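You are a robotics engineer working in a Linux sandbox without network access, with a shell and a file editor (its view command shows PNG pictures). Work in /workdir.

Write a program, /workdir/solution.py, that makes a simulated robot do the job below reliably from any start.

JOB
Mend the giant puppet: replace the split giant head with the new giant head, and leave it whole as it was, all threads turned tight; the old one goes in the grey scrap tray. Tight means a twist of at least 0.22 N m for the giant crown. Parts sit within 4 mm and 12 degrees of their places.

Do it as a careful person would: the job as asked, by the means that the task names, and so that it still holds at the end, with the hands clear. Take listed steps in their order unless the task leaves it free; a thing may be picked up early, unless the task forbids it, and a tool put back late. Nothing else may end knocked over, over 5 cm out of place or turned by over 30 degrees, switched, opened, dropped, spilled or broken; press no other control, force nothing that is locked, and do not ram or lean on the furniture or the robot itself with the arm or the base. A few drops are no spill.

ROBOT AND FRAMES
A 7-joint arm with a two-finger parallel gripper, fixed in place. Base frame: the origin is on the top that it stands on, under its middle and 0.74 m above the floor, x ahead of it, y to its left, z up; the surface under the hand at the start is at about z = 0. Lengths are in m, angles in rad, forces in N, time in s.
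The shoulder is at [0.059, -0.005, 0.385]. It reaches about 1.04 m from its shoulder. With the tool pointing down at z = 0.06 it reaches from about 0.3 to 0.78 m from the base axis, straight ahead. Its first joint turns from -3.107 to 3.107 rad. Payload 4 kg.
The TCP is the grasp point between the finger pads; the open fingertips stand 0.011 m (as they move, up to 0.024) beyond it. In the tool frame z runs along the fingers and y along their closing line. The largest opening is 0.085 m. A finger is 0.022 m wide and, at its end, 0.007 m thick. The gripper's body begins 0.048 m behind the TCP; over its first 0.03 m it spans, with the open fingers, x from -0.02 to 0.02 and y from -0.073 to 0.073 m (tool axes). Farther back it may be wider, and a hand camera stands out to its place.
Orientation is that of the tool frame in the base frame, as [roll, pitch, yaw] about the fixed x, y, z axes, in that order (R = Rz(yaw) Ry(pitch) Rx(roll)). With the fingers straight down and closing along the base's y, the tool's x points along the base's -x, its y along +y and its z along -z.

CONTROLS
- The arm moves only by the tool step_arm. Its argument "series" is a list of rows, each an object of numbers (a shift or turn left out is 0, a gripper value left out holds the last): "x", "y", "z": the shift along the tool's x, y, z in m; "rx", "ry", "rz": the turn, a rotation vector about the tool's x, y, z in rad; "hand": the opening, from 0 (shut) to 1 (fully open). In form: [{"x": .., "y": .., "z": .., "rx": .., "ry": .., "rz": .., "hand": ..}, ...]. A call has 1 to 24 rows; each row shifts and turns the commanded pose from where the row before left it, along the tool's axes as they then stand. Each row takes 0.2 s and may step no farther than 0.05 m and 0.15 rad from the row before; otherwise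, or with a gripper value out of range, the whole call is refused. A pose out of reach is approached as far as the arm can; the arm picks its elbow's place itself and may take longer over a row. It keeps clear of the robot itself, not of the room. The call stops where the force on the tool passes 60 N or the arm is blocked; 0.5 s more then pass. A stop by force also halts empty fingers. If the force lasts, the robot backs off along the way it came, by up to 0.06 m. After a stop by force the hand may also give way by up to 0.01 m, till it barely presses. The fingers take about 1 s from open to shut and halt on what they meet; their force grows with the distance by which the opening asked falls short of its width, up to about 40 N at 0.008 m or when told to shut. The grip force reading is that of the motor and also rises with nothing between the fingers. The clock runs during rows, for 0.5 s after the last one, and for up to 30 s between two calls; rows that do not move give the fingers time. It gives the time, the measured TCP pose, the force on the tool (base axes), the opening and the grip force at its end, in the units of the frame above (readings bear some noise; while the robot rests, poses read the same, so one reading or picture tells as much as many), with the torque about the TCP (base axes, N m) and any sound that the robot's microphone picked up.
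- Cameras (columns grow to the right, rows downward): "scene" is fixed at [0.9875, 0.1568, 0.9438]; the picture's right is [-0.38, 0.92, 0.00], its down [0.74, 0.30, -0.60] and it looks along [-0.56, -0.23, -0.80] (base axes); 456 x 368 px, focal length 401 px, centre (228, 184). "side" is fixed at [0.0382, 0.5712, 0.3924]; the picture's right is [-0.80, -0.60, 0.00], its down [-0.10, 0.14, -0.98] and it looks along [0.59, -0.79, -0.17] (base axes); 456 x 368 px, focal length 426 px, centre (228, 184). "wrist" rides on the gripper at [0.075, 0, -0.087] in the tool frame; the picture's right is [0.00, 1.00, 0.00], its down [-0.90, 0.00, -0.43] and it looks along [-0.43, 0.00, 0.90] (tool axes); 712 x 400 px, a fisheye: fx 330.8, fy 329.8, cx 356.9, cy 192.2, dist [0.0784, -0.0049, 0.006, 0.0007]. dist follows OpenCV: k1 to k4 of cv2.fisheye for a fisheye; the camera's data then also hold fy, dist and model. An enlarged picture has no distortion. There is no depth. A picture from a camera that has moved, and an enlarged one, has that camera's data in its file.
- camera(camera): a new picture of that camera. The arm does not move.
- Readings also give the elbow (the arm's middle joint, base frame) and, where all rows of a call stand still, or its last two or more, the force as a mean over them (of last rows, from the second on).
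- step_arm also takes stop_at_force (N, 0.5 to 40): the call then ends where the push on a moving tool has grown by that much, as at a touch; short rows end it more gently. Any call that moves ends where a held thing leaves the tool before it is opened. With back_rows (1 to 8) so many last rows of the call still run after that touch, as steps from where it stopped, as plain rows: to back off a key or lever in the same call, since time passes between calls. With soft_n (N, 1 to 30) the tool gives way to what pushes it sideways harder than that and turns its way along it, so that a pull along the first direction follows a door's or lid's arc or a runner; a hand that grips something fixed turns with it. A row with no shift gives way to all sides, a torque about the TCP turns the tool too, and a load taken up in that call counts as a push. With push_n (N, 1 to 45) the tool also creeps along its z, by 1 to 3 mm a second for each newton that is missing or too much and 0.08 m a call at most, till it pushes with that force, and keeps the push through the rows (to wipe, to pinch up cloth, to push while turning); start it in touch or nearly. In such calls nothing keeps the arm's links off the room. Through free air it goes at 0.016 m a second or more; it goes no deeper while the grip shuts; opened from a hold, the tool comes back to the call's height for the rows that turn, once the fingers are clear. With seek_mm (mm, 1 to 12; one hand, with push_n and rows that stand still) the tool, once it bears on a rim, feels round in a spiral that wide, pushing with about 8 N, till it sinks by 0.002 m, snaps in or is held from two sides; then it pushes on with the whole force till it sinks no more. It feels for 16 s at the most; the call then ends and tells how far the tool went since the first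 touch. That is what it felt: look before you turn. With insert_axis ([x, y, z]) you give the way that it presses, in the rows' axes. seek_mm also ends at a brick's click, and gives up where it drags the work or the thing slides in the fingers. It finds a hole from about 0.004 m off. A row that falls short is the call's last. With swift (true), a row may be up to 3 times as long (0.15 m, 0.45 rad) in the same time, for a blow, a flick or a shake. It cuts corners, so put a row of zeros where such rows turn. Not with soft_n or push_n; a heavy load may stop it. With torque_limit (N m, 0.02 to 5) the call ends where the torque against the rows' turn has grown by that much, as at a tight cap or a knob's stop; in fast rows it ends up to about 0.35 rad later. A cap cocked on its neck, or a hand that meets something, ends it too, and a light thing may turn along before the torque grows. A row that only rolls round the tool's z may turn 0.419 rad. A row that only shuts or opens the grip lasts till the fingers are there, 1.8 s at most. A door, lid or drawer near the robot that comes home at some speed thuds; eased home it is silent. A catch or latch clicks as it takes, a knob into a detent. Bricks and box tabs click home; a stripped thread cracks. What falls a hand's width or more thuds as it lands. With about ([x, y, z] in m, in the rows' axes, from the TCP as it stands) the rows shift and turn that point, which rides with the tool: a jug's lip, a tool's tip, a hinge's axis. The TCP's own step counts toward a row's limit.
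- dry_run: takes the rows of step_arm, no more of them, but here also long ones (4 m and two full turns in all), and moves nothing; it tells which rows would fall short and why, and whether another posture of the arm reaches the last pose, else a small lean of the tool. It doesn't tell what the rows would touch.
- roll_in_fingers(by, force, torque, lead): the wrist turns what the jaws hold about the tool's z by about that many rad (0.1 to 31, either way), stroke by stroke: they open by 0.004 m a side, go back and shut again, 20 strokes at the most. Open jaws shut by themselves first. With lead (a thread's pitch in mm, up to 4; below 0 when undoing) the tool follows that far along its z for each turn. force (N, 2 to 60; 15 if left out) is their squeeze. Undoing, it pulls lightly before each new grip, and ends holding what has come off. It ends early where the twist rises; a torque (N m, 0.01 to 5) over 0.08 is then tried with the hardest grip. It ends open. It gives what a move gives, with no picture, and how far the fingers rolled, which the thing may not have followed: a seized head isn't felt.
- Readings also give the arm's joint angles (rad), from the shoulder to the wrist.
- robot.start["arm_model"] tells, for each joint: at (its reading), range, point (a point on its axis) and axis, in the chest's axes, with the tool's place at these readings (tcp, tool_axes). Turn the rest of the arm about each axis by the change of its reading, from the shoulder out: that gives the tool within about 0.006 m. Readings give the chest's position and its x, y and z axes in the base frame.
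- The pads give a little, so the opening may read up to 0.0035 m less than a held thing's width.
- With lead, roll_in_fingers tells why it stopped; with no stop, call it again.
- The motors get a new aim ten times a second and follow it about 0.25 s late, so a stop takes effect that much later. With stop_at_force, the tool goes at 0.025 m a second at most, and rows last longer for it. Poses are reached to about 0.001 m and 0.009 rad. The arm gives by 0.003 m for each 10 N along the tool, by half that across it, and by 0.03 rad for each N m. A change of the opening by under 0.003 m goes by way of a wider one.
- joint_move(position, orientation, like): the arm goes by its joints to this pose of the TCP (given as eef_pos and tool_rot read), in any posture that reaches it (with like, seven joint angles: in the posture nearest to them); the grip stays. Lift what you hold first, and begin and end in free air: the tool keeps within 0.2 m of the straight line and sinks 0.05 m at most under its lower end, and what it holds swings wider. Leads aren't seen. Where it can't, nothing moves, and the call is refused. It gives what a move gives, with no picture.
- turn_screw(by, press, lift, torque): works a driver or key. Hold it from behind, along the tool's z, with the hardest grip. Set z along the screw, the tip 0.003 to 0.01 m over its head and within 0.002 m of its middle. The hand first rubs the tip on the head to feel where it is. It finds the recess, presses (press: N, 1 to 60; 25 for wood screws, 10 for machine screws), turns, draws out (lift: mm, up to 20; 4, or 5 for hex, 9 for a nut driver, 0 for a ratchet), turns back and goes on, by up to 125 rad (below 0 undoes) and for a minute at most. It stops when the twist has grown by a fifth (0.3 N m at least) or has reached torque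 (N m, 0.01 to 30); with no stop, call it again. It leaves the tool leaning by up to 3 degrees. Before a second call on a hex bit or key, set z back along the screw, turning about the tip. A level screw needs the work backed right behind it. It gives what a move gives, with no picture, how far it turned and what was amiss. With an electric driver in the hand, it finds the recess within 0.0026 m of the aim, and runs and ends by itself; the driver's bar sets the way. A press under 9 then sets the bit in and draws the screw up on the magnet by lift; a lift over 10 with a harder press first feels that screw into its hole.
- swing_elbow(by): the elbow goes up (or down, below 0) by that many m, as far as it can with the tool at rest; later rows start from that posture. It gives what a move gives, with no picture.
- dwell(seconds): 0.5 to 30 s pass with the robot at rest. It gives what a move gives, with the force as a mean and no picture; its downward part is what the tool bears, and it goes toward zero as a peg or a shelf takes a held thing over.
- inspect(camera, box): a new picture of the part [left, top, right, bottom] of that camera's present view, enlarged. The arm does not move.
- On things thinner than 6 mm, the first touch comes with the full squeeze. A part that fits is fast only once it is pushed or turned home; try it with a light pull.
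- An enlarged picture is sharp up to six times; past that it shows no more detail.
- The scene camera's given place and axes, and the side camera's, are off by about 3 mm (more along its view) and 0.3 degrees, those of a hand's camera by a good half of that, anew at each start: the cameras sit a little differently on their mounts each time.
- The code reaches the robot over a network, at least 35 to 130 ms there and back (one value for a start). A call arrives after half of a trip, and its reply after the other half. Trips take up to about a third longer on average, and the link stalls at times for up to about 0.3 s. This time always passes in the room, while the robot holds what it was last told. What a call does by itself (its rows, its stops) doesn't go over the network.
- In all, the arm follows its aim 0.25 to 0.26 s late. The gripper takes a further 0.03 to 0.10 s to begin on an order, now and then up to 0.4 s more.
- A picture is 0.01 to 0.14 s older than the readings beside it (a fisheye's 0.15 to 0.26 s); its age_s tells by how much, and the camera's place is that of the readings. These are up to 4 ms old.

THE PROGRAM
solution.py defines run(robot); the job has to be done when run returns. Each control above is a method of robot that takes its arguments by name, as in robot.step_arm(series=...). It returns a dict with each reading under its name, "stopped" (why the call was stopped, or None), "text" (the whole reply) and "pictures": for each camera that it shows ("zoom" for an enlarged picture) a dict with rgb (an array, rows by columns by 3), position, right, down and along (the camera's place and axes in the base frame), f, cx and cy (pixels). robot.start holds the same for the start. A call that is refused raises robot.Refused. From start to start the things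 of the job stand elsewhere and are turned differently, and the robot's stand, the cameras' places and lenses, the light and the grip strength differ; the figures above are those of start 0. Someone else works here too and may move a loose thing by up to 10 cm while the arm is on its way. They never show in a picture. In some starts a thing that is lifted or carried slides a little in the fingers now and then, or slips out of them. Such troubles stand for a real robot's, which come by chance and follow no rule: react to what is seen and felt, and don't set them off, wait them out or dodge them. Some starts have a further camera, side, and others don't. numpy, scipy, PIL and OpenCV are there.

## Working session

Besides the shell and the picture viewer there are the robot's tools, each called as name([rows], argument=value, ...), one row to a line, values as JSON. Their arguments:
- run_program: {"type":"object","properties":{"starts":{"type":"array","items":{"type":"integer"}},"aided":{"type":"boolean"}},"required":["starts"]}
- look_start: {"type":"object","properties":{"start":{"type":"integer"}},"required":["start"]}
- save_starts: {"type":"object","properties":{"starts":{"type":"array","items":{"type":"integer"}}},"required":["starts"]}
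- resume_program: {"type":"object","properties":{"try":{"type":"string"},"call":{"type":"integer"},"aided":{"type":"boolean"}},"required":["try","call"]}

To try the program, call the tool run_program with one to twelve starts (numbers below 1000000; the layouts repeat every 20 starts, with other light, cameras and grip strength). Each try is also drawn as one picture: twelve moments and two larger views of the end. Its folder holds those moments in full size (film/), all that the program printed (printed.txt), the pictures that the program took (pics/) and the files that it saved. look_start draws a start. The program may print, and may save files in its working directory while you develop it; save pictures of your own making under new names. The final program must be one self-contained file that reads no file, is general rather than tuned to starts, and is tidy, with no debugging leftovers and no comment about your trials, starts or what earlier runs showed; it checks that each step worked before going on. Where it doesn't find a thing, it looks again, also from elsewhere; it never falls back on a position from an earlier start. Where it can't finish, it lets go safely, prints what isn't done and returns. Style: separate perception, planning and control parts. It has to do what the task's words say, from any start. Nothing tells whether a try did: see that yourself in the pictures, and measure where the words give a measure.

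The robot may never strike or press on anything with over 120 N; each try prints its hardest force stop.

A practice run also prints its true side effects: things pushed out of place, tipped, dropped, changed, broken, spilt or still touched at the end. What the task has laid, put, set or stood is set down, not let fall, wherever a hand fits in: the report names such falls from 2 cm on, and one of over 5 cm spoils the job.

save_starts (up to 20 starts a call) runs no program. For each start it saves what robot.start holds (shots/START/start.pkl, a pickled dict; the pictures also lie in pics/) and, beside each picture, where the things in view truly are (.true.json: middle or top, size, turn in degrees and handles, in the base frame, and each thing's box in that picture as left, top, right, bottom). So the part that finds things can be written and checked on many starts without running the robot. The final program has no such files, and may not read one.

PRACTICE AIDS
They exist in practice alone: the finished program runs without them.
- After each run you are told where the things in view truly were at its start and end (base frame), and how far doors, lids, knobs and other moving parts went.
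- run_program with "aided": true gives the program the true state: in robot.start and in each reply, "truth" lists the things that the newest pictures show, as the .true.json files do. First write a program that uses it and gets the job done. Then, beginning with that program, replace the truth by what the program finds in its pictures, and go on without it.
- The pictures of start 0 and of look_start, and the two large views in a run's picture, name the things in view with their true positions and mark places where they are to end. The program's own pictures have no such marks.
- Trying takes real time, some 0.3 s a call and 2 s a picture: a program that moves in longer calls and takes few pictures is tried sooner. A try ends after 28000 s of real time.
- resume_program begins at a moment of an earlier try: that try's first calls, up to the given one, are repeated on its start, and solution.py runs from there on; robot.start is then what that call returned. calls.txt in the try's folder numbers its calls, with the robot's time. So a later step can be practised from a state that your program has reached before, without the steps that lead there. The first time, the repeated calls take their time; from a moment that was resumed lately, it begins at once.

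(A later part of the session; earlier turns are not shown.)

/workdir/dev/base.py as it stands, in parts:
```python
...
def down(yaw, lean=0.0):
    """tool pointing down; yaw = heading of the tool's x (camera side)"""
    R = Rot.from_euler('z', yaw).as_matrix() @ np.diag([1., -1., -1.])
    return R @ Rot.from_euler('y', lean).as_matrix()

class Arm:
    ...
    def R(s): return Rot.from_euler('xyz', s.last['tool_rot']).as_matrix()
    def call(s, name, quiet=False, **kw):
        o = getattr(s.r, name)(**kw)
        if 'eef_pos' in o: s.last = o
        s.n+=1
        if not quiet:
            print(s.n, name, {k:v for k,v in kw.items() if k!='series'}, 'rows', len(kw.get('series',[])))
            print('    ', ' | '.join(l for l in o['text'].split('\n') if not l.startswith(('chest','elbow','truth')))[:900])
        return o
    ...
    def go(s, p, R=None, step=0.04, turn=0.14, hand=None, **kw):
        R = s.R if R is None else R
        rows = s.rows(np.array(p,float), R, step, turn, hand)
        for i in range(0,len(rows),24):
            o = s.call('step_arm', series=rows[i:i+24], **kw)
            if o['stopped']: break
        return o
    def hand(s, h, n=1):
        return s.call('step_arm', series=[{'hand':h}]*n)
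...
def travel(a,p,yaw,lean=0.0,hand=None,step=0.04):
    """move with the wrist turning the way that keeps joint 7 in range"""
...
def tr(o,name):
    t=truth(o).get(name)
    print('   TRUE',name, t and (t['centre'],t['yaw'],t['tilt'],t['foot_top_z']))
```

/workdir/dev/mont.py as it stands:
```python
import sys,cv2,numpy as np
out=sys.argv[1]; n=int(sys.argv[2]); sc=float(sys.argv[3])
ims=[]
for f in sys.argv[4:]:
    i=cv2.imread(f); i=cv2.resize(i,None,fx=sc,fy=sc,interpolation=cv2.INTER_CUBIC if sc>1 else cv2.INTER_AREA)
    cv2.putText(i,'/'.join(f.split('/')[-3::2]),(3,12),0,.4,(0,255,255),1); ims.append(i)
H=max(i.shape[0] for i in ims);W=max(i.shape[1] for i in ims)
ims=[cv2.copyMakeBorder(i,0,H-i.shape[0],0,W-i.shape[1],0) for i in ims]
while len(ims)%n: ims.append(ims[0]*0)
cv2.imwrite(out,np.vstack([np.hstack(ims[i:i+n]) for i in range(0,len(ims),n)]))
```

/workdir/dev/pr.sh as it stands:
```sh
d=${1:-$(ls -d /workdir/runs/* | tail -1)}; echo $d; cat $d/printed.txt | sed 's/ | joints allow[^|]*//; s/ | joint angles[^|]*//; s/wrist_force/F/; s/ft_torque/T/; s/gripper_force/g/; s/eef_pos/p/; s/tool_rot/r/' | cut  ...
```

View /workdir/dev/m.png

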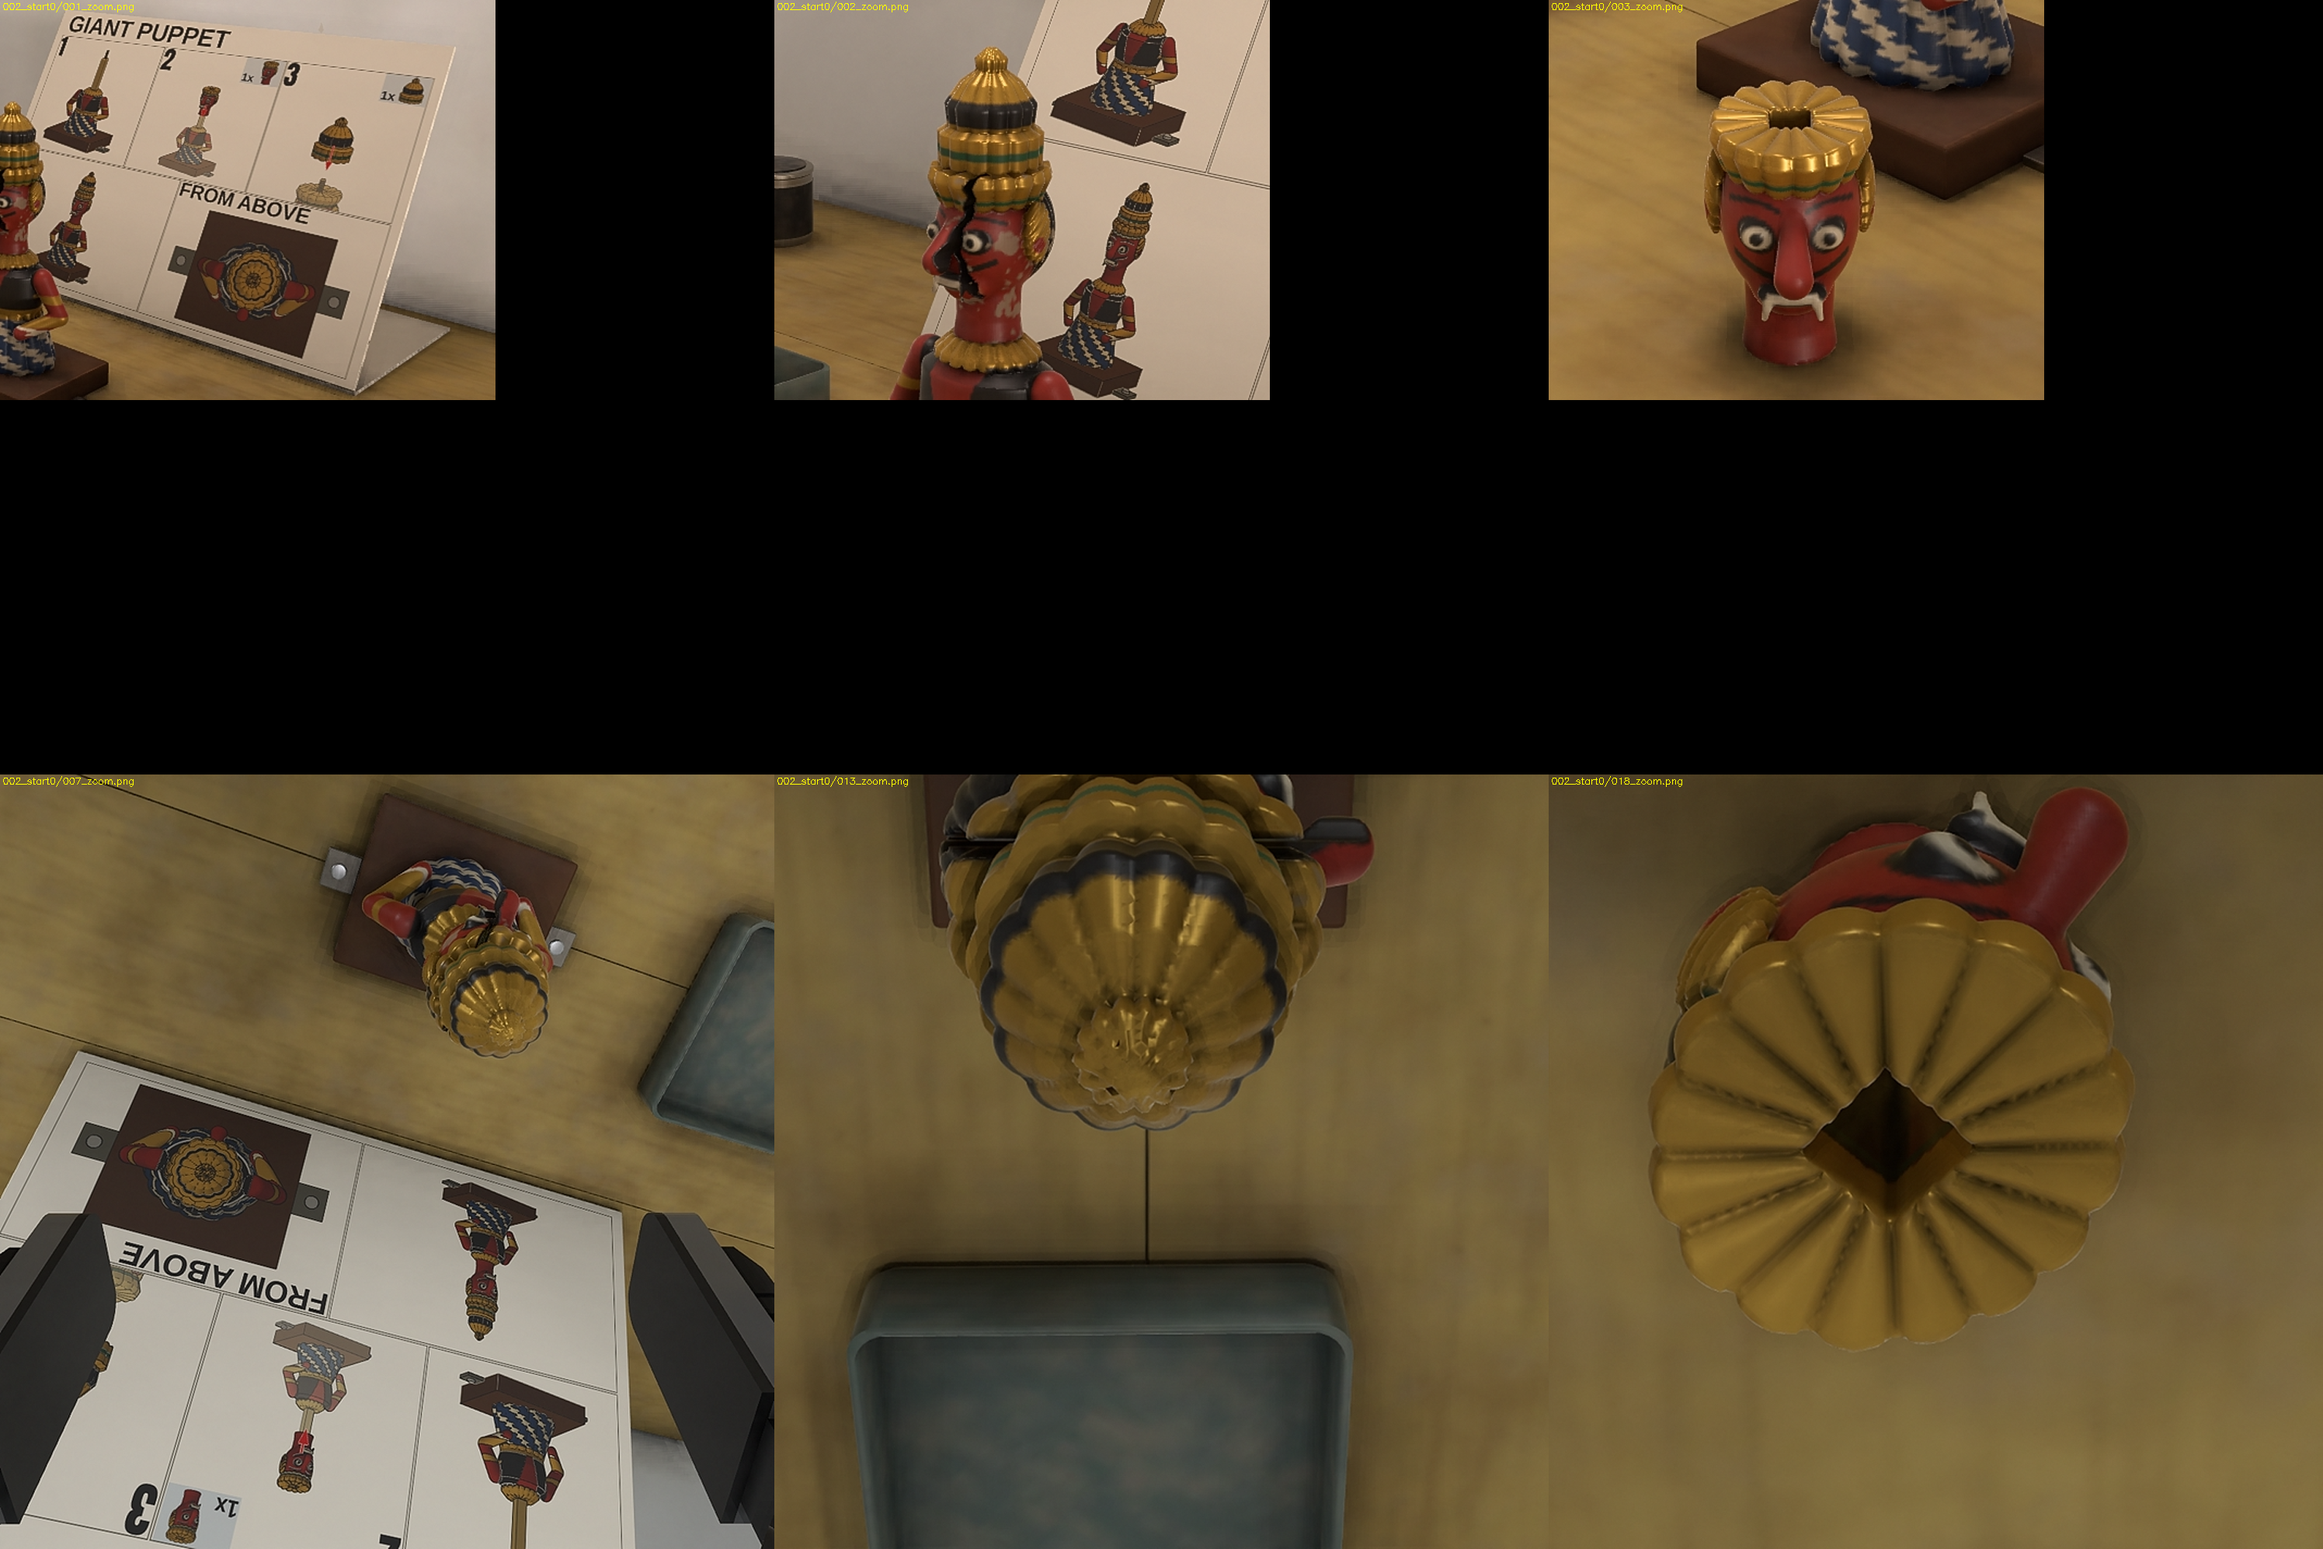

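```bash
cd /workdir; cat >> dev/base.py <<'E'
def project(pic, P):
    d=np.atleast_2d(P)-pic['position']
    x,y,z=d@pic['right'],d@pic['down'],d@pic['along']
    if pic.get('model')=='fisheye':
        r=np.hypot(x,y); th=np.arctan2(r,z); k=pic['dist']
        s=th*(1+k[0]*th**2+k[1]*th**4+k[2]*th**6+k[3]*th**8)/np.maximum(r,1e-9)
        return np.stack([pic['cx']+pic['f']*x*s,pic['cy']+pic['fy']*y*s],-1)
    return np.stack([pic['cx']+pic['f']*x/z,pic['cy']+pic['f']*y/z],-1)
def zoom(a,cam,P,rad):
    pic=a.r.camera(camera=cam)['pictures'][cam]
    u,v=project(pic,np.array(P,float))[0]; h=pic['f']*rad/np.linalg.norm(np.array(P)-pic['position'])
    H,W=pic['rgb'].shape[:2]
    return a.call('inspect',quiet=True,camera=cam,box=[int(max(0,u-h)),int(max(0,v-h)),int(min(W,u+h)),int(min(H,v+h))])
E
cat dev/base.py > solution.py; cat >> solution.py <<'E'
def run(robot):
    a = Arm(robot)
    c=np.array([0.493,-0.147,0])
    zoom(a,'wrist',a.p,0.04)
    y=np.radians(-9)
    travel(a,[0.56,-0.02,0.27],y)
    zoom(a,'side',c+[0,0,.18],0.04)
    a.go([0.56,-0.02,0.045],down(y))
    a.go([0.56,-0.02,0.02],down(y),step=0.002,stop_at_force=4)
    o=a.hand(1.0)
    a.go([0.56,-0.02,0.27],down(y))
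    y=np.radians(81)
    travel(a,c+[0,0,0.25],y)
    o=zoom(a,'wrist',c+[0,0,.18],0.04); tr(o,'giant crown')
    a.go(c+[0,0,0.182],down(y),step=0.02)
    a.go(c+[0,0,0.182],down(y))
    a.hand(0)
    zoom(a,'wrist',c+[0,0,.18],0.04)
    zoom(a,'side',c+[0,0,.16],0.05)
    for i in range(3):
        o=a.go(a.p+[0,0,0.035],step=0.005,stop_at_force=15,soft_n=3); tr(o,'split giant head')
    zoom(a,'wrist',a.p,0.04)
    zoom(a,'side',c+[0,0,.17],0.06)
    travel(a,[0.744,-0.198,0.29],y)
    a.go([0.744,-0.198,0.09],down(y))
    a.go([0.744,-0.198,0.06],down(y),step=0.002,stop_at_force=4)
    a.hand(1.0)
    o=a.go([0.744,-0.198,0.27],down(y));  tr(o,'split giant head')
    travel(a,c+[0,0,0.25],y)
    zoom(a,'wrist',c+[0,0,.17],0.04)
E
```

```text
(no output)
```

resume_program(try="runs/004_start0", call=28, aided=true)

```text
start 0: the program ran to its end; ended at 196 s after 35 calls; force stops 0; side effects: none; picture: runs/005_start0/film.png
truly, at the start (base frame, m): new giant head middle [0.43, 0.019, 0.036], turned -143.0 degrees; giant crown middle [0.493, -0.147, 0.208], turned 171.0 degrees; split giant head middle [0.494, -0.143, 0.148], turned 171.0 degrees; grey scrap tray top [0.744, -0.198, 0.004], turned 171.0 degrees
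truly, at the end (base frame, m): new giant head middle [0.43, 0.019, 0.036], turned -143.0 degrees; giant crown middle [0.561, -0.019, 0.024], turned -19.0 degrees; split giant head middle [0.743, -0.192, 0.04], turned 171.0 degrees; grey scrap tray top [0.744, -0.198, 0.004], turned 171.0 degrees; giant leaflet middle [0.45, -0.412, 0.133], turned 171.0 degrees; grey scrap tray middle [0.744, -0.198, 0.018], turned 171.0 degrees; blue paint tin middle [0.347, 0.202, 0.025], turned 175.0 degrees
.0, 1.422] | wrist_force: [-0.4, 0.0, -0.7] | ft_torque: [0.03, 0.03, -0.01] | width: 0.0508 | gripper_force: 38.9 | joint angles: [-0.284, 1.274, -0.492, 0.019, 0.489, 1.845, 1.696] | out of reach, approached as far as the arm can: row 7 (row 7: joint 4 at its end (1 is at the shoulder); short by 0.009 m and 0.0 rad) | joints allow a turn about the tool's z of: [4.712, -1.396]
22 step_arm {} rows 6
     clock: 187.4 | eef_pos: [0.7444, -0.2004, 0.0901] | tool_rot: [3.136, 0.002, 1.412] | wrist_force: [-0.2, 0.5, 0.8] | ft_torque: [-0.03, 0.05, -0.01] | width: 0.0508 | gripper_force: 39.5 | joint angles: [-0.363, 1.358, -0.377, 0.499, 0.382, 1.312, 1.592] | joints allow a turn about the tool's z of: [4.887, -1.571]
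23 step_arm {'stop_at_force': 4} rows 16
     clock: 190.1 | eef_pos: [0.7419, -0.1977, 0.0745] | tool_rot: [3.142, 0.0, 1.412] | wrist_force: [0.6, 0.2, 1.3] | ft_torque: [-0.02, 0.01, -0.02] | width: 0.0508 | gripper_force: 39.6 | joint angles: [-0.365, 1.37, -0.374, 0.524, 0.382, 1.283, 1.585] | joints allow a turn about the tool's z of: [4.887, -1.571] | stopped in row 11: the force on the tool changed by as much as was asked; the commanded pose now lies on the row's line, as far along as the tool got
24 step_arm {} rows 1
     clock: 191.5 | eef_pos: [0.742, -0.1977, 0.0745] | tool_rot: [3.14, 0.0, 1.412] | wrist_force: [0.0, 0.0, 0.5] | mean force: [-0.24, -0.04, 0.31] | ft_torque: [-0.04, 0.01, 0.06] | width: 0.0852 | gripper_force: 0.0 | joint angles: [-0.365, 1.37, -0.374, 0.524, 0.382, 1.283, 1.585] | joints allow a turn about the tool's z of: [4.887, -1.571]
25 step_arm {} rows 5
     clock: 193.5 | eef_pos: [0.7439, -0.1996, 0.258] | tool_rot: [3.14, -0.002, 1.412] | wrist_force: [-0.5, -0.6, -0.3] | ft_torque: [0.02, 0.0, -0.01] | width: 0.0852 | gripper_force: 0.1 | joint angles: [-0.29, 1.316, -0.358, 0.026, 0.353, 1.801, 1.691] | out of reach, approached as far as the arm can: row 5 (row 5: joint 4 at its end (1 is at the shoulder); short by 0.01 m and 0.0 rad) | joints allow a turn about the tool's z of: [4.712, -1.222]
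   TRUE split giant head ([0.743, -0.192, 0.04], 171.0, 0, [0.004, 0.076])
26 step_arm {} rows 7
     clock: 196.3 | eef_pos: [0.4895, -0.1467, 0.252] | tool_rot: [3.136, -0.002, 1.41] | wrist_force: [0.2, -0.2, -0.1] | ft_torque: [-0.04, 0.01, -0.03] | width: 0.0852 | gripper_force: 0.1 | joint angles: [-0.63, 0.552, -0.443, 1.709, 0.279, 0.939, 1.491] | joints allow a turn about the tool's z of: [5.76, -2.269]
```

```bash
cd /workdir; cat runs/004_start0/calls.txt | tail -7;  d=$(ls -d runs/* | tail -1); bash dev/pr.sh | head -30; python3 dev/mont.py dev/m.png 4 0.8 $d/pics/*zoom.png
```

```text
22 22.2 s step_arm
23 22.3 s inspect
24 98.5 s roll_in_fingers
25 151.8 s roll_in_fingers
26 151.8 s camera
27 154.0 s step_arm
28 154.0 s inspect
/workdir/runs/005_start0
2 step_arm {} rows 24
     clock: 159.3 | p: [0.5564, -0.0236, 0.2691] | r: [-3.14, -0.003, -0.017] | F: [0.0, -0.1, -0.3] | T: [0.01, -0.02, -0.01] | width: 0.0435 | g: 38.5
3 step_arm {} rows 1
     clock: 160.1 | p: [0.5589, -0.0185, 0.2685] | r: [-3.138, 0.0, -0.154] | F: [0.1, 0.5, -0.9] | T: [0.01, 0.02, -0.02] | width: 0.0435 | g: 38.1
5 step_arm {} rows 6
     clock: 161.9 | p: [0.5598, -0.0244, 0.045] | r: [3.138, 0.0, -0.154] | F: [0.2, -0.9, 0.1] | T: [0.03, -0.02, -0.01] | width: 0.0435 | g: 39.0
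6 step_arm {'stop_at_force': 4} rows 13
     clock: 165.2 | p: [0.5612, -0.0188, 0.0241] | r: [-3.138, 0.004, -0.163] | F: [-0.6, 0.7, -0.1] | T: [-0.01, 0.02, 0.06] | width: 0.0426 | g: 38.0| stopped in row 13: the force on the tool changed by as much as was asked; the commanded pose now lies on the row's line, as far along as the tool got
7 step_arm {} rows 1
     clock: 166.6 | p: [0.5607, -0.0178, 0.0237] | r: [-3.138, 0.004, -0.163] | F: [-0.3, 0.0, 0.3] | mean force: [0.15, 0.15, 0.07] | T: [-0.01, -0.01, -0.01] | width: 0.0851 | g: 0.0
8 step_arm {} rows 7
     clock: 168.7 | p: [0.5587, -0.0228, 0.2711] | r: [-3.141, -0.002, -0.154] | F: [0.4, 1.7, -0.5] | T: [0.0, -0.02, 0.02] | width: 0.0851 | g: 0.0
9 step_arm {} rows 12
     clock: 171.6 | p: [0.4941, -0.1434, 0.2501] | r: [3.136, 0.002, 1.414] | F: [0.7, -0.3, -0.7] | T: [0.01, 0.0, 0.0] | width: 0.0851 | g: 0.0
   TRUE giant crown ([0.561, -0.019, 0.024], -19.0, 0, [0.0, 0.048])
11 step_arm {} rows 4
     clock: 173.1 | p: [0.4923, -0.1462, 0.1812] | r: [-3.138, 0.0, 1.413] | F: [-0.4, -0.7, 0.5] | T: [0.0, 0.01, 0.01] | width: 0.0851 | g: 0.0
12 step_arm {} rows 1
     clock: 173.9 | p: [0.4928, -0.1483, 0.1825] | r: [-3.14, 0.0, 1.412] | F: [0.1, -0.6, -0.6] | T: [-0.04, 0.0, 0.0] | width: 0.0851 | g: 0.0
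13 step_arm {} rows 1
     clock: 175.9 | p: [0.4928, -0.1483, 0.1825] | r: [-3.138, 0.0, 1.412] | F: [-0.8, 0.0, 0.5] | mean force: [-0.35, -0.09, 0.21] | T: [-0.02, 0.0, 0.0] | width: 0.0508 | g: 39.7
16 step_arm {'stop_at_force': 15, 'soft_n': 3} rows 8
     clock: 178.3 | p: [0.4927, -0.1477, 0.2176] | r: [-3.14, 0.0, 1.412] | F: [-0.7, 0.4, -0.1] | T: [-0.02, 0.01, -0.01] | width: 0.0508 | g: 39.1
   TRUE split giant head ([0.494, -0.142, 0.183], 171.0, 0, [0.147, 0.219])
17 step_arm {'stop_at_force': 15, 'soft_n': 3} rows 8
     clock: 180.5 | p: [0.4926, -0.1477, 0.2528] | r: [-3.138, 0.0, 1.412] | F: [-0.5, -0.5, -1.3] | T: [0.01, -0.03, -0.01] | width: 0.0508 | g: 38.6
   TRUE split giant head ([0.493, -0.143, 0.218], 171.0, 0, [0.182, 0.254])
18 step_arm {'stop_at_force': 15, 'soft_n': 3} rows 8
     clock: 182.6 | p: [0.4927, -0.1485, 0.2879] | r: [-3.138, 0.0, 1.412] | F: [-0.7, 0.2, -0.1] | T: [-0.01, -0.02, -0.01] | width: 0.0508 | g: 39.0
```

View /workdir/dev/m.png

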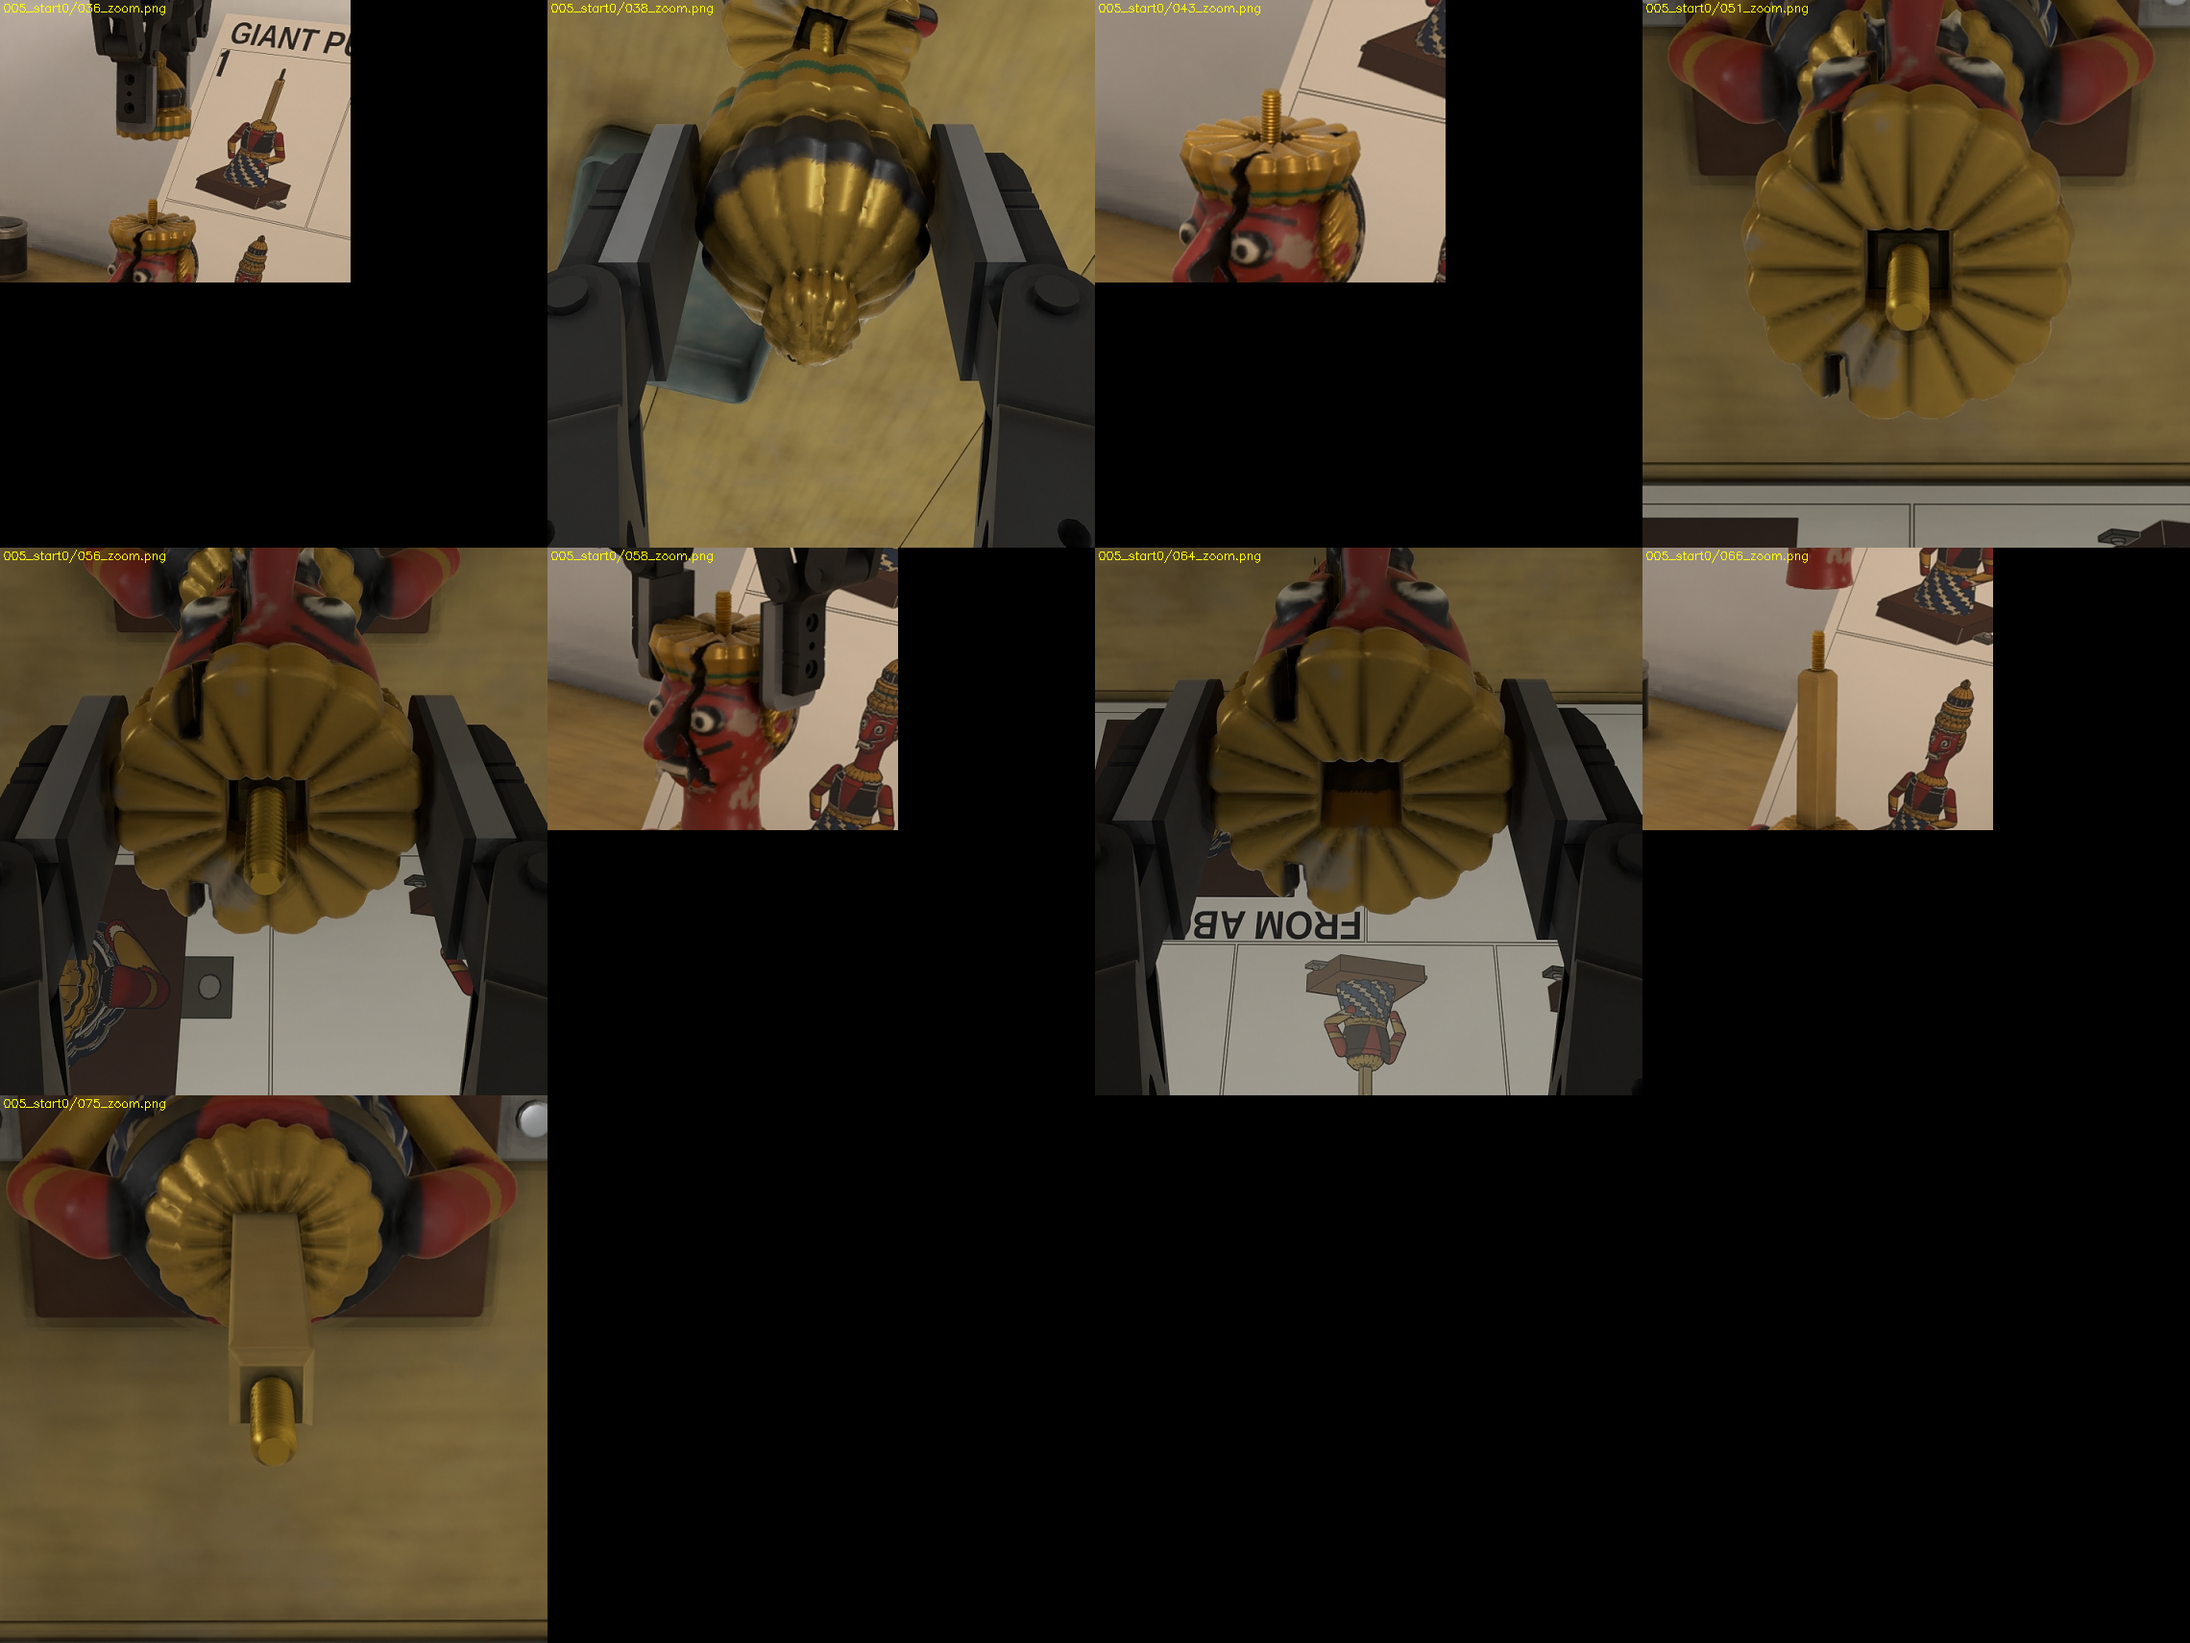

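```bash
cd /workdir; for r in 003 005; do grep -o 'eef_pos[^|]*| tool_rot[^|]*\|joint angles[^|]*' runs/${r}_start0/printed.txt | paste - - | awk 'NR%2==1' | cut -c1-160; done; tail -3 runs/005_start0/calls.txt
cat >> dev/base.py <<'E'
def settle(a,p,R,tol=0.0006,n=4):
    for i in range(n):
        if np.linalg.norm(a.p-p)<tol and np.linalg.norm(Rot.from_matrix(a.R.T@R).as_rotvec())<0.006: break
        a.go(p,R)
E
cat dev/base.py > solution.py; cat >> solution.py <<'E'
def run(robot):
    a = Arm(robot)
    c=np.array([0.493,-0.147,0])
    n=np.radians(127); h=np.array([0.43,0.019,0])-0.0038*np.array([np.cos(n),np.sin(n),0])
    travel(a,h+[0,0,0.25],n)
    a.call('swing_elbow',by=0.3)
    a.go(h+[0,0,0.12],down(n)); a.call('step_arm',series=[{}]*3)
    zoom(a,'wrist',h+[0,0,.06],0.05)
    a.go(h+[0,0,0.070],down(n),step=0.01); settle(a,h+[0,0,0.070],down(n))
    a.hand(0)
    a.go(h+[0,0,0.285],down(n),step=0.02)
    y=np.radians(81)
    travel(a,c+[0,0,0.285],y,step=0.02); settle(a,c+[0,0,0.285],down(y))
    o=zoom(a,'wrist',a.p,0.05); tr(o,'new giant head')
    o=a.go(c+[0,0,0.24],down(y),step=0.003,stop_at_force=5,soft_n=2); tr(o,'new giant head')
    o=a.go(a.p+[0,0,-0.065],step=0.003,stop_at_force=8,soft_n=2); tr(o,'new giant head')
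    a.hand(1)
    a.go(c+[0,0,0.25],down(y))
    o=zoom(a,'wrist',c+[0,0,.18],0.04); tr(o,'new giant head')
    k=np.array([0.561,-0.019,0])
    y=np.radians(40)
    travel(a,k+[0,0,0.25],y)
    a.go(k+[0,0,0.08],down(y),step=0.02)
    zoom(a,'wrist',k+[0,0,.03],0.04)
    a.go(k+[0,0,0.025],down(y),step=0.01); settle(a,k+[0,0,0.025],down(y))
    a.hand(0)
    a.go(k+[0,0,0.24],down(y),step=0.02)
    travel(a,c+[0,0,0.235],y,step=0.02); settle(a,c+[0,0,0.235],down(y))
    o=zoom(a,'wrist',a.p,0.05); tr(o,'giant crown')
    o=a.go(c+[0,0,0.205],down(y),step=0.002,stop_at_force=3); tr(o,'giant crown')
    o=a.call('step_arm',series=[{}]*5,push_n=5); tr(o,'giant crown')
E
```

```text
eef_pos: [0.4932, -0.1468, 0.4] | tool_rot: [3.141, 0.002, -0.155] 	joint angles: [-0.461, 0.379, -0.195, 1.415, 0.073, 1.358, 0.108] 
eef_pos: [0.4923, -0.1479, 0.2792] | tool_rot: [-3.142, 0.002, -0.159] 	joint angles: [-0.471, 0.489, -0.204, 1.66, 0.113, 1.005, 0.072] 
eef_pos: [0.4931, -0.1466, 0.2806] | tool_rot: [-3.142, 0.002, -0.157] 	joint angles: [-0.468, 0.489, -0.204, 1.656, 0.113, 1.011, 0.07] 
eef_pos: [0.4941, -0.1473, 0.28] | tool_rot: [-3.137, -0.006, -0.157] 	joint angles: [-0.475, 0.487, -0.206, 1.662, 0.108, 1.0, 0.075] 
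eef_pos: [0.4939, -0.1473, 0.2089] | tool_rot: [3.142, 0.0, -0.157] 	joint angles: [-0.45, 0.593, -0.178, 1.749, 0.138, 0.812, 0.049] 
eef_pos: [0.4922, -0.1465, 0.2092] | tool_rot: [-3.141, 0.004, -0.157] 	joint angles: [-0.45, 0.592, -0.18, 1.749, 0.136, 0.817, 0.051] 
eef_pos: [0.4921, -0.1465, 0.2092] | tool_rot: [-3.141, 0.0, -0.063] 	joint angles: [-0.466, 0.592, -0.202, 1.754, 0.157, 0.81, 0.126] 
eef_pos: [0.4921, -0.1466, 0.2092] | tool_rot: [-3.141, -0.002, 0.038] 	joint angles: [-0.485, 0.595, -0.23, 1.754, 0.178, 0.812, 0.209] 
eef_pos: [0.4927, -0.1472, 0.2094] | tool_rot: [3.138, 0.009, 1.237] 	joint angles: [-0.972, 0.913, -1.148, 1.735, 0.929, 1.141, 0.766] 
eef_pos: [0.4936, -0.1471, 0.2098] | tool_rot: [3.14, 0.008, 2.443] 	joint angles: [-1.038, 1.274, -1.62, 1.737, 1.279, 1.566, 1.738] 
joint angles', 'elbow', 'chest position', 'chest axes', 'fingers rolled', 'strokes', 'truth', 'pictures'])	
eef_pos: [0.5564, -0.0236, 0.2691] | tool_rot: [-3.14, -0.003, -0.017] 	joint angles: [-0.223, 0.588, -0.276, 1.534, 0.173, 1.04, -0.112] 
eef_pos: [0.5598, -0.0244, 0.045] | tool_rot: [3.138, 0.0, -0.154] 	joint angles: [-0.143, 0.967, -0.15, 1.66, 0.253, 0.534, -0.316] 
eef_pos: [0.5607, -0.0178, 0.0237] | tool_rot: [-3.138, 0.004, -0.163] 	joint angles: [-0.131, 1.012, -0.145, 1.646, 0.248, 0.503, -0.326] 
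eef_pos: [0.4941, -0.1434, 0.2501] | tool_rot: [3.136, 0.002, 1.414] 	joint angles: [-0.74, 0.609, -0.648, 1.696, 0.431, 0.977, 1.351] 
eef_pos: [0.4928, -0.1483, 0.1825] | tool_rot: [-3.14, 0.0, 1.412] 	joint angles: [-0.702, 0.714, -0.572, 1.763, 0.508, 0.819, 1.297] 
eef_pos: [0.4927, -0.1477, 0.2176] | tool_rot: [-3.14, 0.0, 1.412] 	joint angles: [-0.724, 0.658, -0.609, 1.728, 0.463, 0.904, 1.333] 
eef_pos: [0.4927, -0.1485, 0.2879] | tool_rot: [-3.138, 0.0, 1.412] 	joint angles: [-0.763, 0.562, -0.663, 1.63, 0.38, 1.086, 1.405] 
eef_pos: [0.7444, -0.2004, 0.0901] | tool_rot: [3.136, 0.002, 1.412] 	joint angles: [-0.363, 1.358, -0.377, 0.499, 0.382, 1.312, 1.592] 
eef_pos: [0.742, -0.1977, 0.0745] | tool_rot: [3.14, 0.0, 1.412] 	joint angles: [-0.365, 1.37, -0.374, 0.524, 0.382, 1.283, 1.585] 
eef_pos: [0.4895, -0.1467, 0.252] | tool_rot: [3.136, -0.002, 1.41] 	joint angles: [-0.63, 0.552, -0.443, 1.709, 0.279, 0.939, 1.491] 
61 196.3 s step_arm
62 196.4 s camera
63 196.4 s inspect
```

resume_program(try="runs/005_start0", call=63, aided=true)

```text
start 0: the program ran to its end; ended at 247 s after 39 calls; force stops 0; side effects: giant crown is still touched; picture: runs/006_start0/film.png
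truly, at the start (base frame, m): new giant head middle [0.43, 0.019, 0.036], turned -143.0 degrees; giant crown middle [0.493, -0.147, 0.208], turned 171.0 degrees; split giant head middle [0.494, -0.143, 0.148], turned 171.0 degrees; grey scrap tray top [0.744, -0.198, 0.004], turned 171.0 degrees
truly, at the end (base frame, m): new giant head middle [0.493, -0.143, 0.148], turned 172.0 degrees; giant crown middle [0.493, -0.147, 0.212], turned -14.0 degrees; split giant head middle [0.742, -0.192, 0.04], turned 171.0 degrees; grey scrap tray top [0.744, -0.198, 0.004], turned 171.0 degrees; giant leaflet middle [0.45, -0.412, 0.133], turned 171.0 degrees; grey scrap tray middle [0.744, -0.198, 0.018], turned 171.0 degrees; blue paint tin middle [0.347, 0.202, 0.025], turned 175.0 degrees
f: [5.061, -2.967]
28 step_arm {} rows 1
     clock: 239.4 | eef_pos: [0.4933, -0.1468, 0.2345] | tool_rot: [-3.137, -0.002, 0.698] | wrist_force: [0.0, 0.0, 0.4] | ft_torque: [0.02, 0.01, -0.02] | width: 0.0426 | gripper_force: 39.0 | joint angles: [-0.225, 0.541, 0.159, 1.728, -0.112, 0.885, 1.131] | joints allow a turn about the tool's z of: [5.061, -2.967]
29 step_arm {} rows 1
     clock: 240.2 | eef_pos: [0.4925, -0.1479, 0.2354] | tool_rot: [3.14, 0.002, 0.698] | wrist_force: [0.2, -0.1, -0.2] | ft_torque: [0.03, 0.02, -0.01] | width: 0.0426 | gripper_force: 39.2 | joint angles: [-0.22, 0.538, 0.162, 1.735, -0.105, 0.878, 1.126] | joints allow a turn about the tool's z of: [5.061, -2.967]
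30 step_arm {} rows 1
     clock: 240.9 | eef_pos: [0.492, -0.1466, 0.2352] | tool_rot: [3.14, 0.002, 0.698] | wrist_force: [-0.1, -0.6, -0.4] | ft_torque: [-0.01, 0.02, -0.01] | width: 0.0426 | gripper_force: 39.7 | joint angles: [-0.218, 0.536, 0.162, 1.737, -0.105, 0.876, 1.124] | joints allow a turn about the tool's z of: [5.061, -2.967]
31 step_arm {} rows 1
     clock: 241.7 | eef_pos: [0.4933, -0.1476, 0.2355] | tool_rot: [-3.138, -0.011, 0.698] | wrist_force: [0.1, -0.4, -0.4] | ft_torque: [-0.02, 0.0, 0.0] | width: 0.0426 | gripper_force: 39.3 | joint angles: [-0.232, 0.538, 0.155, 1.731, -0.117, 0.878, 1.14] | joints allow a turn about the tool's z of: [5.061, -2.967]
   TRUE giant crown ([0.493, -0.148, 0.235], -14.0, 0, [0.21, 0.259])
33 step_arm {'stop_at_force': 3} rows 16
     clock: 245.1 | eef_pos: [0.4933, -0.1464, 0.2128] | tool_rot: [-3.141, 0.002, 0.698] | wrist_force: [0.0, 0.4, -0.3] | ft_torque: [0.0, 0.05, 0.02] | width: 0.0426 | gripper_force: 39.5 | joint angles: [-0.223, 0.574, 0.154, 1.756, -0.112, 0.82, 1.127] | joints allow a turn about the tool's z of: [5.061, -2.967] | stopped in row 14: the force on the tool changed by as much as was asked; the commanded pose now lies on the row's line, as far along as the tool got
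   TRUE giant crown ([0.493, -0.147, 0.212], -14.0, 0, [0.188, 0.236])
34 step_arm {'push_n': 5} rows 5
     clock: 246.7 | eef_pos: [0.4933, -0.1464, 0.2127] | tool_rot: [3.14, 0.0, 0.698] | wrist_force: [-1.3, 3.6, 3.5] | mean force: [-0.44, 2.92, 4.44] | ft_torque: [0.03, 0.0, -0.01] | width: 0.0426 | gripper_force: 39.2 | joint angles: [-0.225, 0.574, 0.154, 1.758, -0.112, 0.817, 1.129] | joints allow a turn about the tool's z of: [5.061, -2.967]
   TRUE giant crown ([0.493, -0.147, 0.212], -14.0, 0, [0.188, 0.236])
```

```bash
cd /workdir; d=$(ls -d runs/* | tail -1); bash dev/pr.sh $d 330| grep -v '^[0-9]* step_arm {} '; tail -1 $d/calls.txt; python3 dev/mont.py dev/m.png 5 0.6 $(ls $d/pics/*zoom.png | tail -5)
```

```text
runs/006_start0
     clock: 197.8 | p: [0.4315, 0.0188, 0.2494] | r: [-3.14, 0.003, 2.218] | F: [-0.2, -0.2, -0.1] | T: [0.0, 0.0, -0.03] | width: 0.0854 | g: 0.0
2 swing_elbow {'by': 0.3} rows 0
     clock: 199.7 | p: [0.4317, 0.0184, 0.2492] | r: [-3.141, 0.0, 2.217] | F: [0.2, -0.8, -0.3] | T: [-0.03, 0.0, 0.02] | width: 0.0854 | g: 0.1| out of reach, approached as far as the arm can: row 1
     clock: 201.0 | p: [0.4333, 0.0159, 0.1198] | r: [-3.139, -0.002, 2.217] | F: [-0.4, 0.1, -0.1] | T: [0.02, -0.03, 0.05] | width: 0.0854 | g: 0.0
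     clock: 202.2 | p: [0.4331, 0.0158, 0.1199] | r: [-3.139, 0.0, 2.217] | F: [0.8, -0.9, -0.1] | mean force: [0.08, 0.01, -0.28] | T: [0.0, 0.02, 0.02] | width: 0.0854 | g: 0.1
     clock: 203.9 | p: [0.4333, 0.0151, 0.0712] | r: [-3.139, -0.002, 2.217] | F: [0.3, -0.3, 0.1] | T: [0.03, -0.01, -0.01] | width: 0.0854 | g: 0.0
     clock: 204.6 | p: [0.4329, 0.016, 0.0703] | r: [-3.139, 0.0, 2.217] | F: [-0.2, -0.4, 0.1] | T: [-0.02, -0.02, -0.02] | width: 0.0854 | g: 0.1
     clock: 205.4 | p: [0.4322, 0.0159, 0.0703] | r: [3.134, 0.002, 2.217] | F: [-0.4, 0.6, -0.1] | T: [-0.01, 0.0, 0.04] | width: 0.0854 | g: 0.0
     clock: 206.1 | p: [0.4324, 0.016, 0.0703] | r: [-3.14, 0.0, 2.217] | F: [-0.3, -0.7, 0.5] | T: [-0.01, 0.0, 0.0] | width: 0.0854 | g: 0.1
     clock: 208.0 | p: [0.4323, 0.0161, 0.0703] | r: [-3.14, 0.0, 2.217] | F: [0.0, -0.4, -0.3] | mean force: [-0.07, 0.12, 0.26] | T: [0.01, -0.01, 0.01] | width: 0.0505 | g: 38.9
     clock: 210.7 | p: [0.4316, 0.0161, 0.2845] | r: [-3.14, -0.002, 2.217] | F: [0.0, 0.1, -0.5] | T: [0.0, 0.0, 0.01] | width: 0.0505 | g: 38.6
     clock: 213.1 | p: [0.4933, -0.1464, 0.2842] | r: [-3.14, 0.002, 1.41] | F: [-0.2, -0.3, -0.7] | T: [0.0, -0.03, 0.0] | width: 0.0505 | g: 39.6
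     clock: 213.8 | p: [0.4932, -0.1481, 0.2857] | r: [3.135, -0.002, 1.412] | F: [-1.8, 0.0, -0.3] | T: [0.03, -0.02, 0.0] | width: 0.0505 | g: 39.2
     clock: 214.6 | p: [0.4928, -0.1468, 0.2845] | r: [-3.14, 0.002, 1.412] | F: [-0.3, -0.3, -0.6] | T: [-0.02, 0.0, 0.02] | width: 0.0505 | g: 39.9
   TRUE new giant head ([0.493, -0.143, 0.25], 171.0, 0, [0.214, 0.286])
16 step_arm {'stop_at_force': 5, 'soft_n': 2} rows 15
     clock: 218.3 | p: [0.4927, -0.1468, 0.2393] | r: [-3.14, 0.002, 1.42] | F: [0.3, 0.3, -0.8] | T: [-0.02, -0.02, -0.02] | width: 0.0505 | g: 39.3
   TRUE new giant head ([0.493, -0.143, 0.205], 172.0, 0, [0.169, 0.241])
17 step_arm {'stop_at_force': 8, 'soft_n': 2} rows 22
     clock: 223.1 | p: [0.4927, -0.1464, 0.1823] | r: [-3.141, 0.002, 1.42] | F: [0.5, 0.2, 0.4] | T: [-0.03, -0.01, 0.0] | width: 0.0505 | g: 39.1| stopped in row 22: the force on the tool changed by as much as was asked; the commanded pose now lies on the row's line, as far along as the tool got
   TRUE new giant head ([0.493, -0.143, 0.148], 172.0, 0, [0.112, 0.184])
     clock: 224.5 | p: [0.4926, -0.1464, 0.1823] | r: [-3.141, 0.002, 1.42] | F: [-0.4, 0.2, 0.8] | mean force: [-0.05, -0.19, 0.14] | T: [0.01, 0.03, 0.0] | width: 0.0853 | g: 0.0
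     clock: 225.6 | p: [0.492, -0.1473, 0.2491] | r: [3.138, 0.003, 1.414] | F: [-1.3, 0.7, -0.3] | T: [0.02, 0.0, 0.0] | width: 0.0853 | g: 0.0
   TRUE new giant head ([0.493, -0.143, 0.148], 172.0, 0, [0.112, 0.184])
     clock: 227.5 | p: [0.5626, -0.0194, 0.25] | r: [-3.14, 0.004, 0.695] | F: [-0.9, 0.1, -0.3] | T: [0.01, -0.04, -0.01] | width: 0.0853 | g: 0.2
     clock: 229.8 | p: [0.5604, -0.0178, 0.0811] | r: [-3.138, -0.004, 0.698] | F: [-0.6, -0.3, 0.7] | T: [0.0, -0.01, -0.03] | width: 0.0853 | g: 0.0
     clock: 231.7 | p: [0.5609, -0.0189, 0.0249] | r: [-3.138, -0.002, 0.7] | F: [0.2, -0.8, -0.4] | T: [-0.02, 0.01, 0.02] | width: 0.0853 | g: 0.1
     clock: 233.8 | p: [0.5607, -0.0189, 0.0246] | r: [-3.138, -0.004, 0.7] | F: [-0.6, 0.2, -0.4] | mean force: [0.05, -0.12, 0.09] | T: [0.0, 0.01, -0.01] | width: 0.0426 | g: 39.1
     clock: 236.5 | p: [0.5607, -0.0181, 0.2403] | r: [3.138, 0.005, 0.7] | F: [0.2, -0.7, -0.5] | T: [0.0, 0.01, 0.04] | width: 0.0426 | g: 39.2
     clock: 238.7 | p: [0.4959, -0.1462, 0.2343] | r: [3.138, 0.002, 0.698] | F: [0.8, -0.9, -0.3] | T: [-0.03, 0.02, 0.04] | width: 0.0426 | g: 39.1
     clock: 239.4 | p: [0.4933, -0.1468, 0.2345] | r: [-3.137, -0.002, 0.698] | F: [0.0, 0.0, 0.4] | T: [0.02, 0.01, -0.02] | width: 0.0426 | g: 39.0
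     clock: 240.2 | p: [0.4925, -0.1479, 0.2354] | r: [3.14, 0.002, 0.698] | F: [0.2, -0.1, -0.2] | T: [0.03, 0.02, -0.01] | width: 0.0426 | g: 39.2
     clock: 240.9 | p: [0.492, -0.1466, 0.2352] | r: [3.14, 0.002, 0.698] | F: [-0.1, -0.6, -0.4] | T: [-0.01, 0.02, -0.01] | width: 0.0426 | g: 39.7
     clock: 241.7 | p: [0.4933, -0.1476, 0.2355] | r: [-3.138, -0.011, 0.698] | F: [0.1, -0.4, -0.4] | T: [-0.02, 0.0, 0.0] | width: 0.0426 | g: 39.3
   TRUE giant crown ([0.493, -0.148, 0.235], -14.0, 0, [0.21, 0.259])
33 step_arm {'stop_at_force': 3} rows 16
     clock: 245.1 | p: [0.4933, -0.1464, 0.2128] | r: [-3.141, 0.002, 0.698] | F: [0.0, 0.4, -0.3] | T: [0.0, 0.05, 0.02] | width: 0.0426 | g: 39.5| stopped in row 14: the force on the tool changed by as much as was asked; the commanded pose now lies on the row's line, as far along as the tool got
   TRUE giant crown ([0.493, -0.147, 0.212], -14.0, 0, [0.188, 0.236])
34 step_arm {'push_n': 5} rows 5
     clock: 246.7 | p: [0.4933, -0.1464, 0.2127] | r: [3.14, 0.0, 0.698] | F: [-1.3, 3.6, 3.5] | mean force: [-0.44, 2.92, 4.44] | T: [0.03, 0.0, -0.01] | width: 0.0426 | g: 39.2
   TRUE giant crown ([0.493, -0.147, 0.212], -14.0, 0, [0.188, 0.236])
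102 246.7 s step_arm
```

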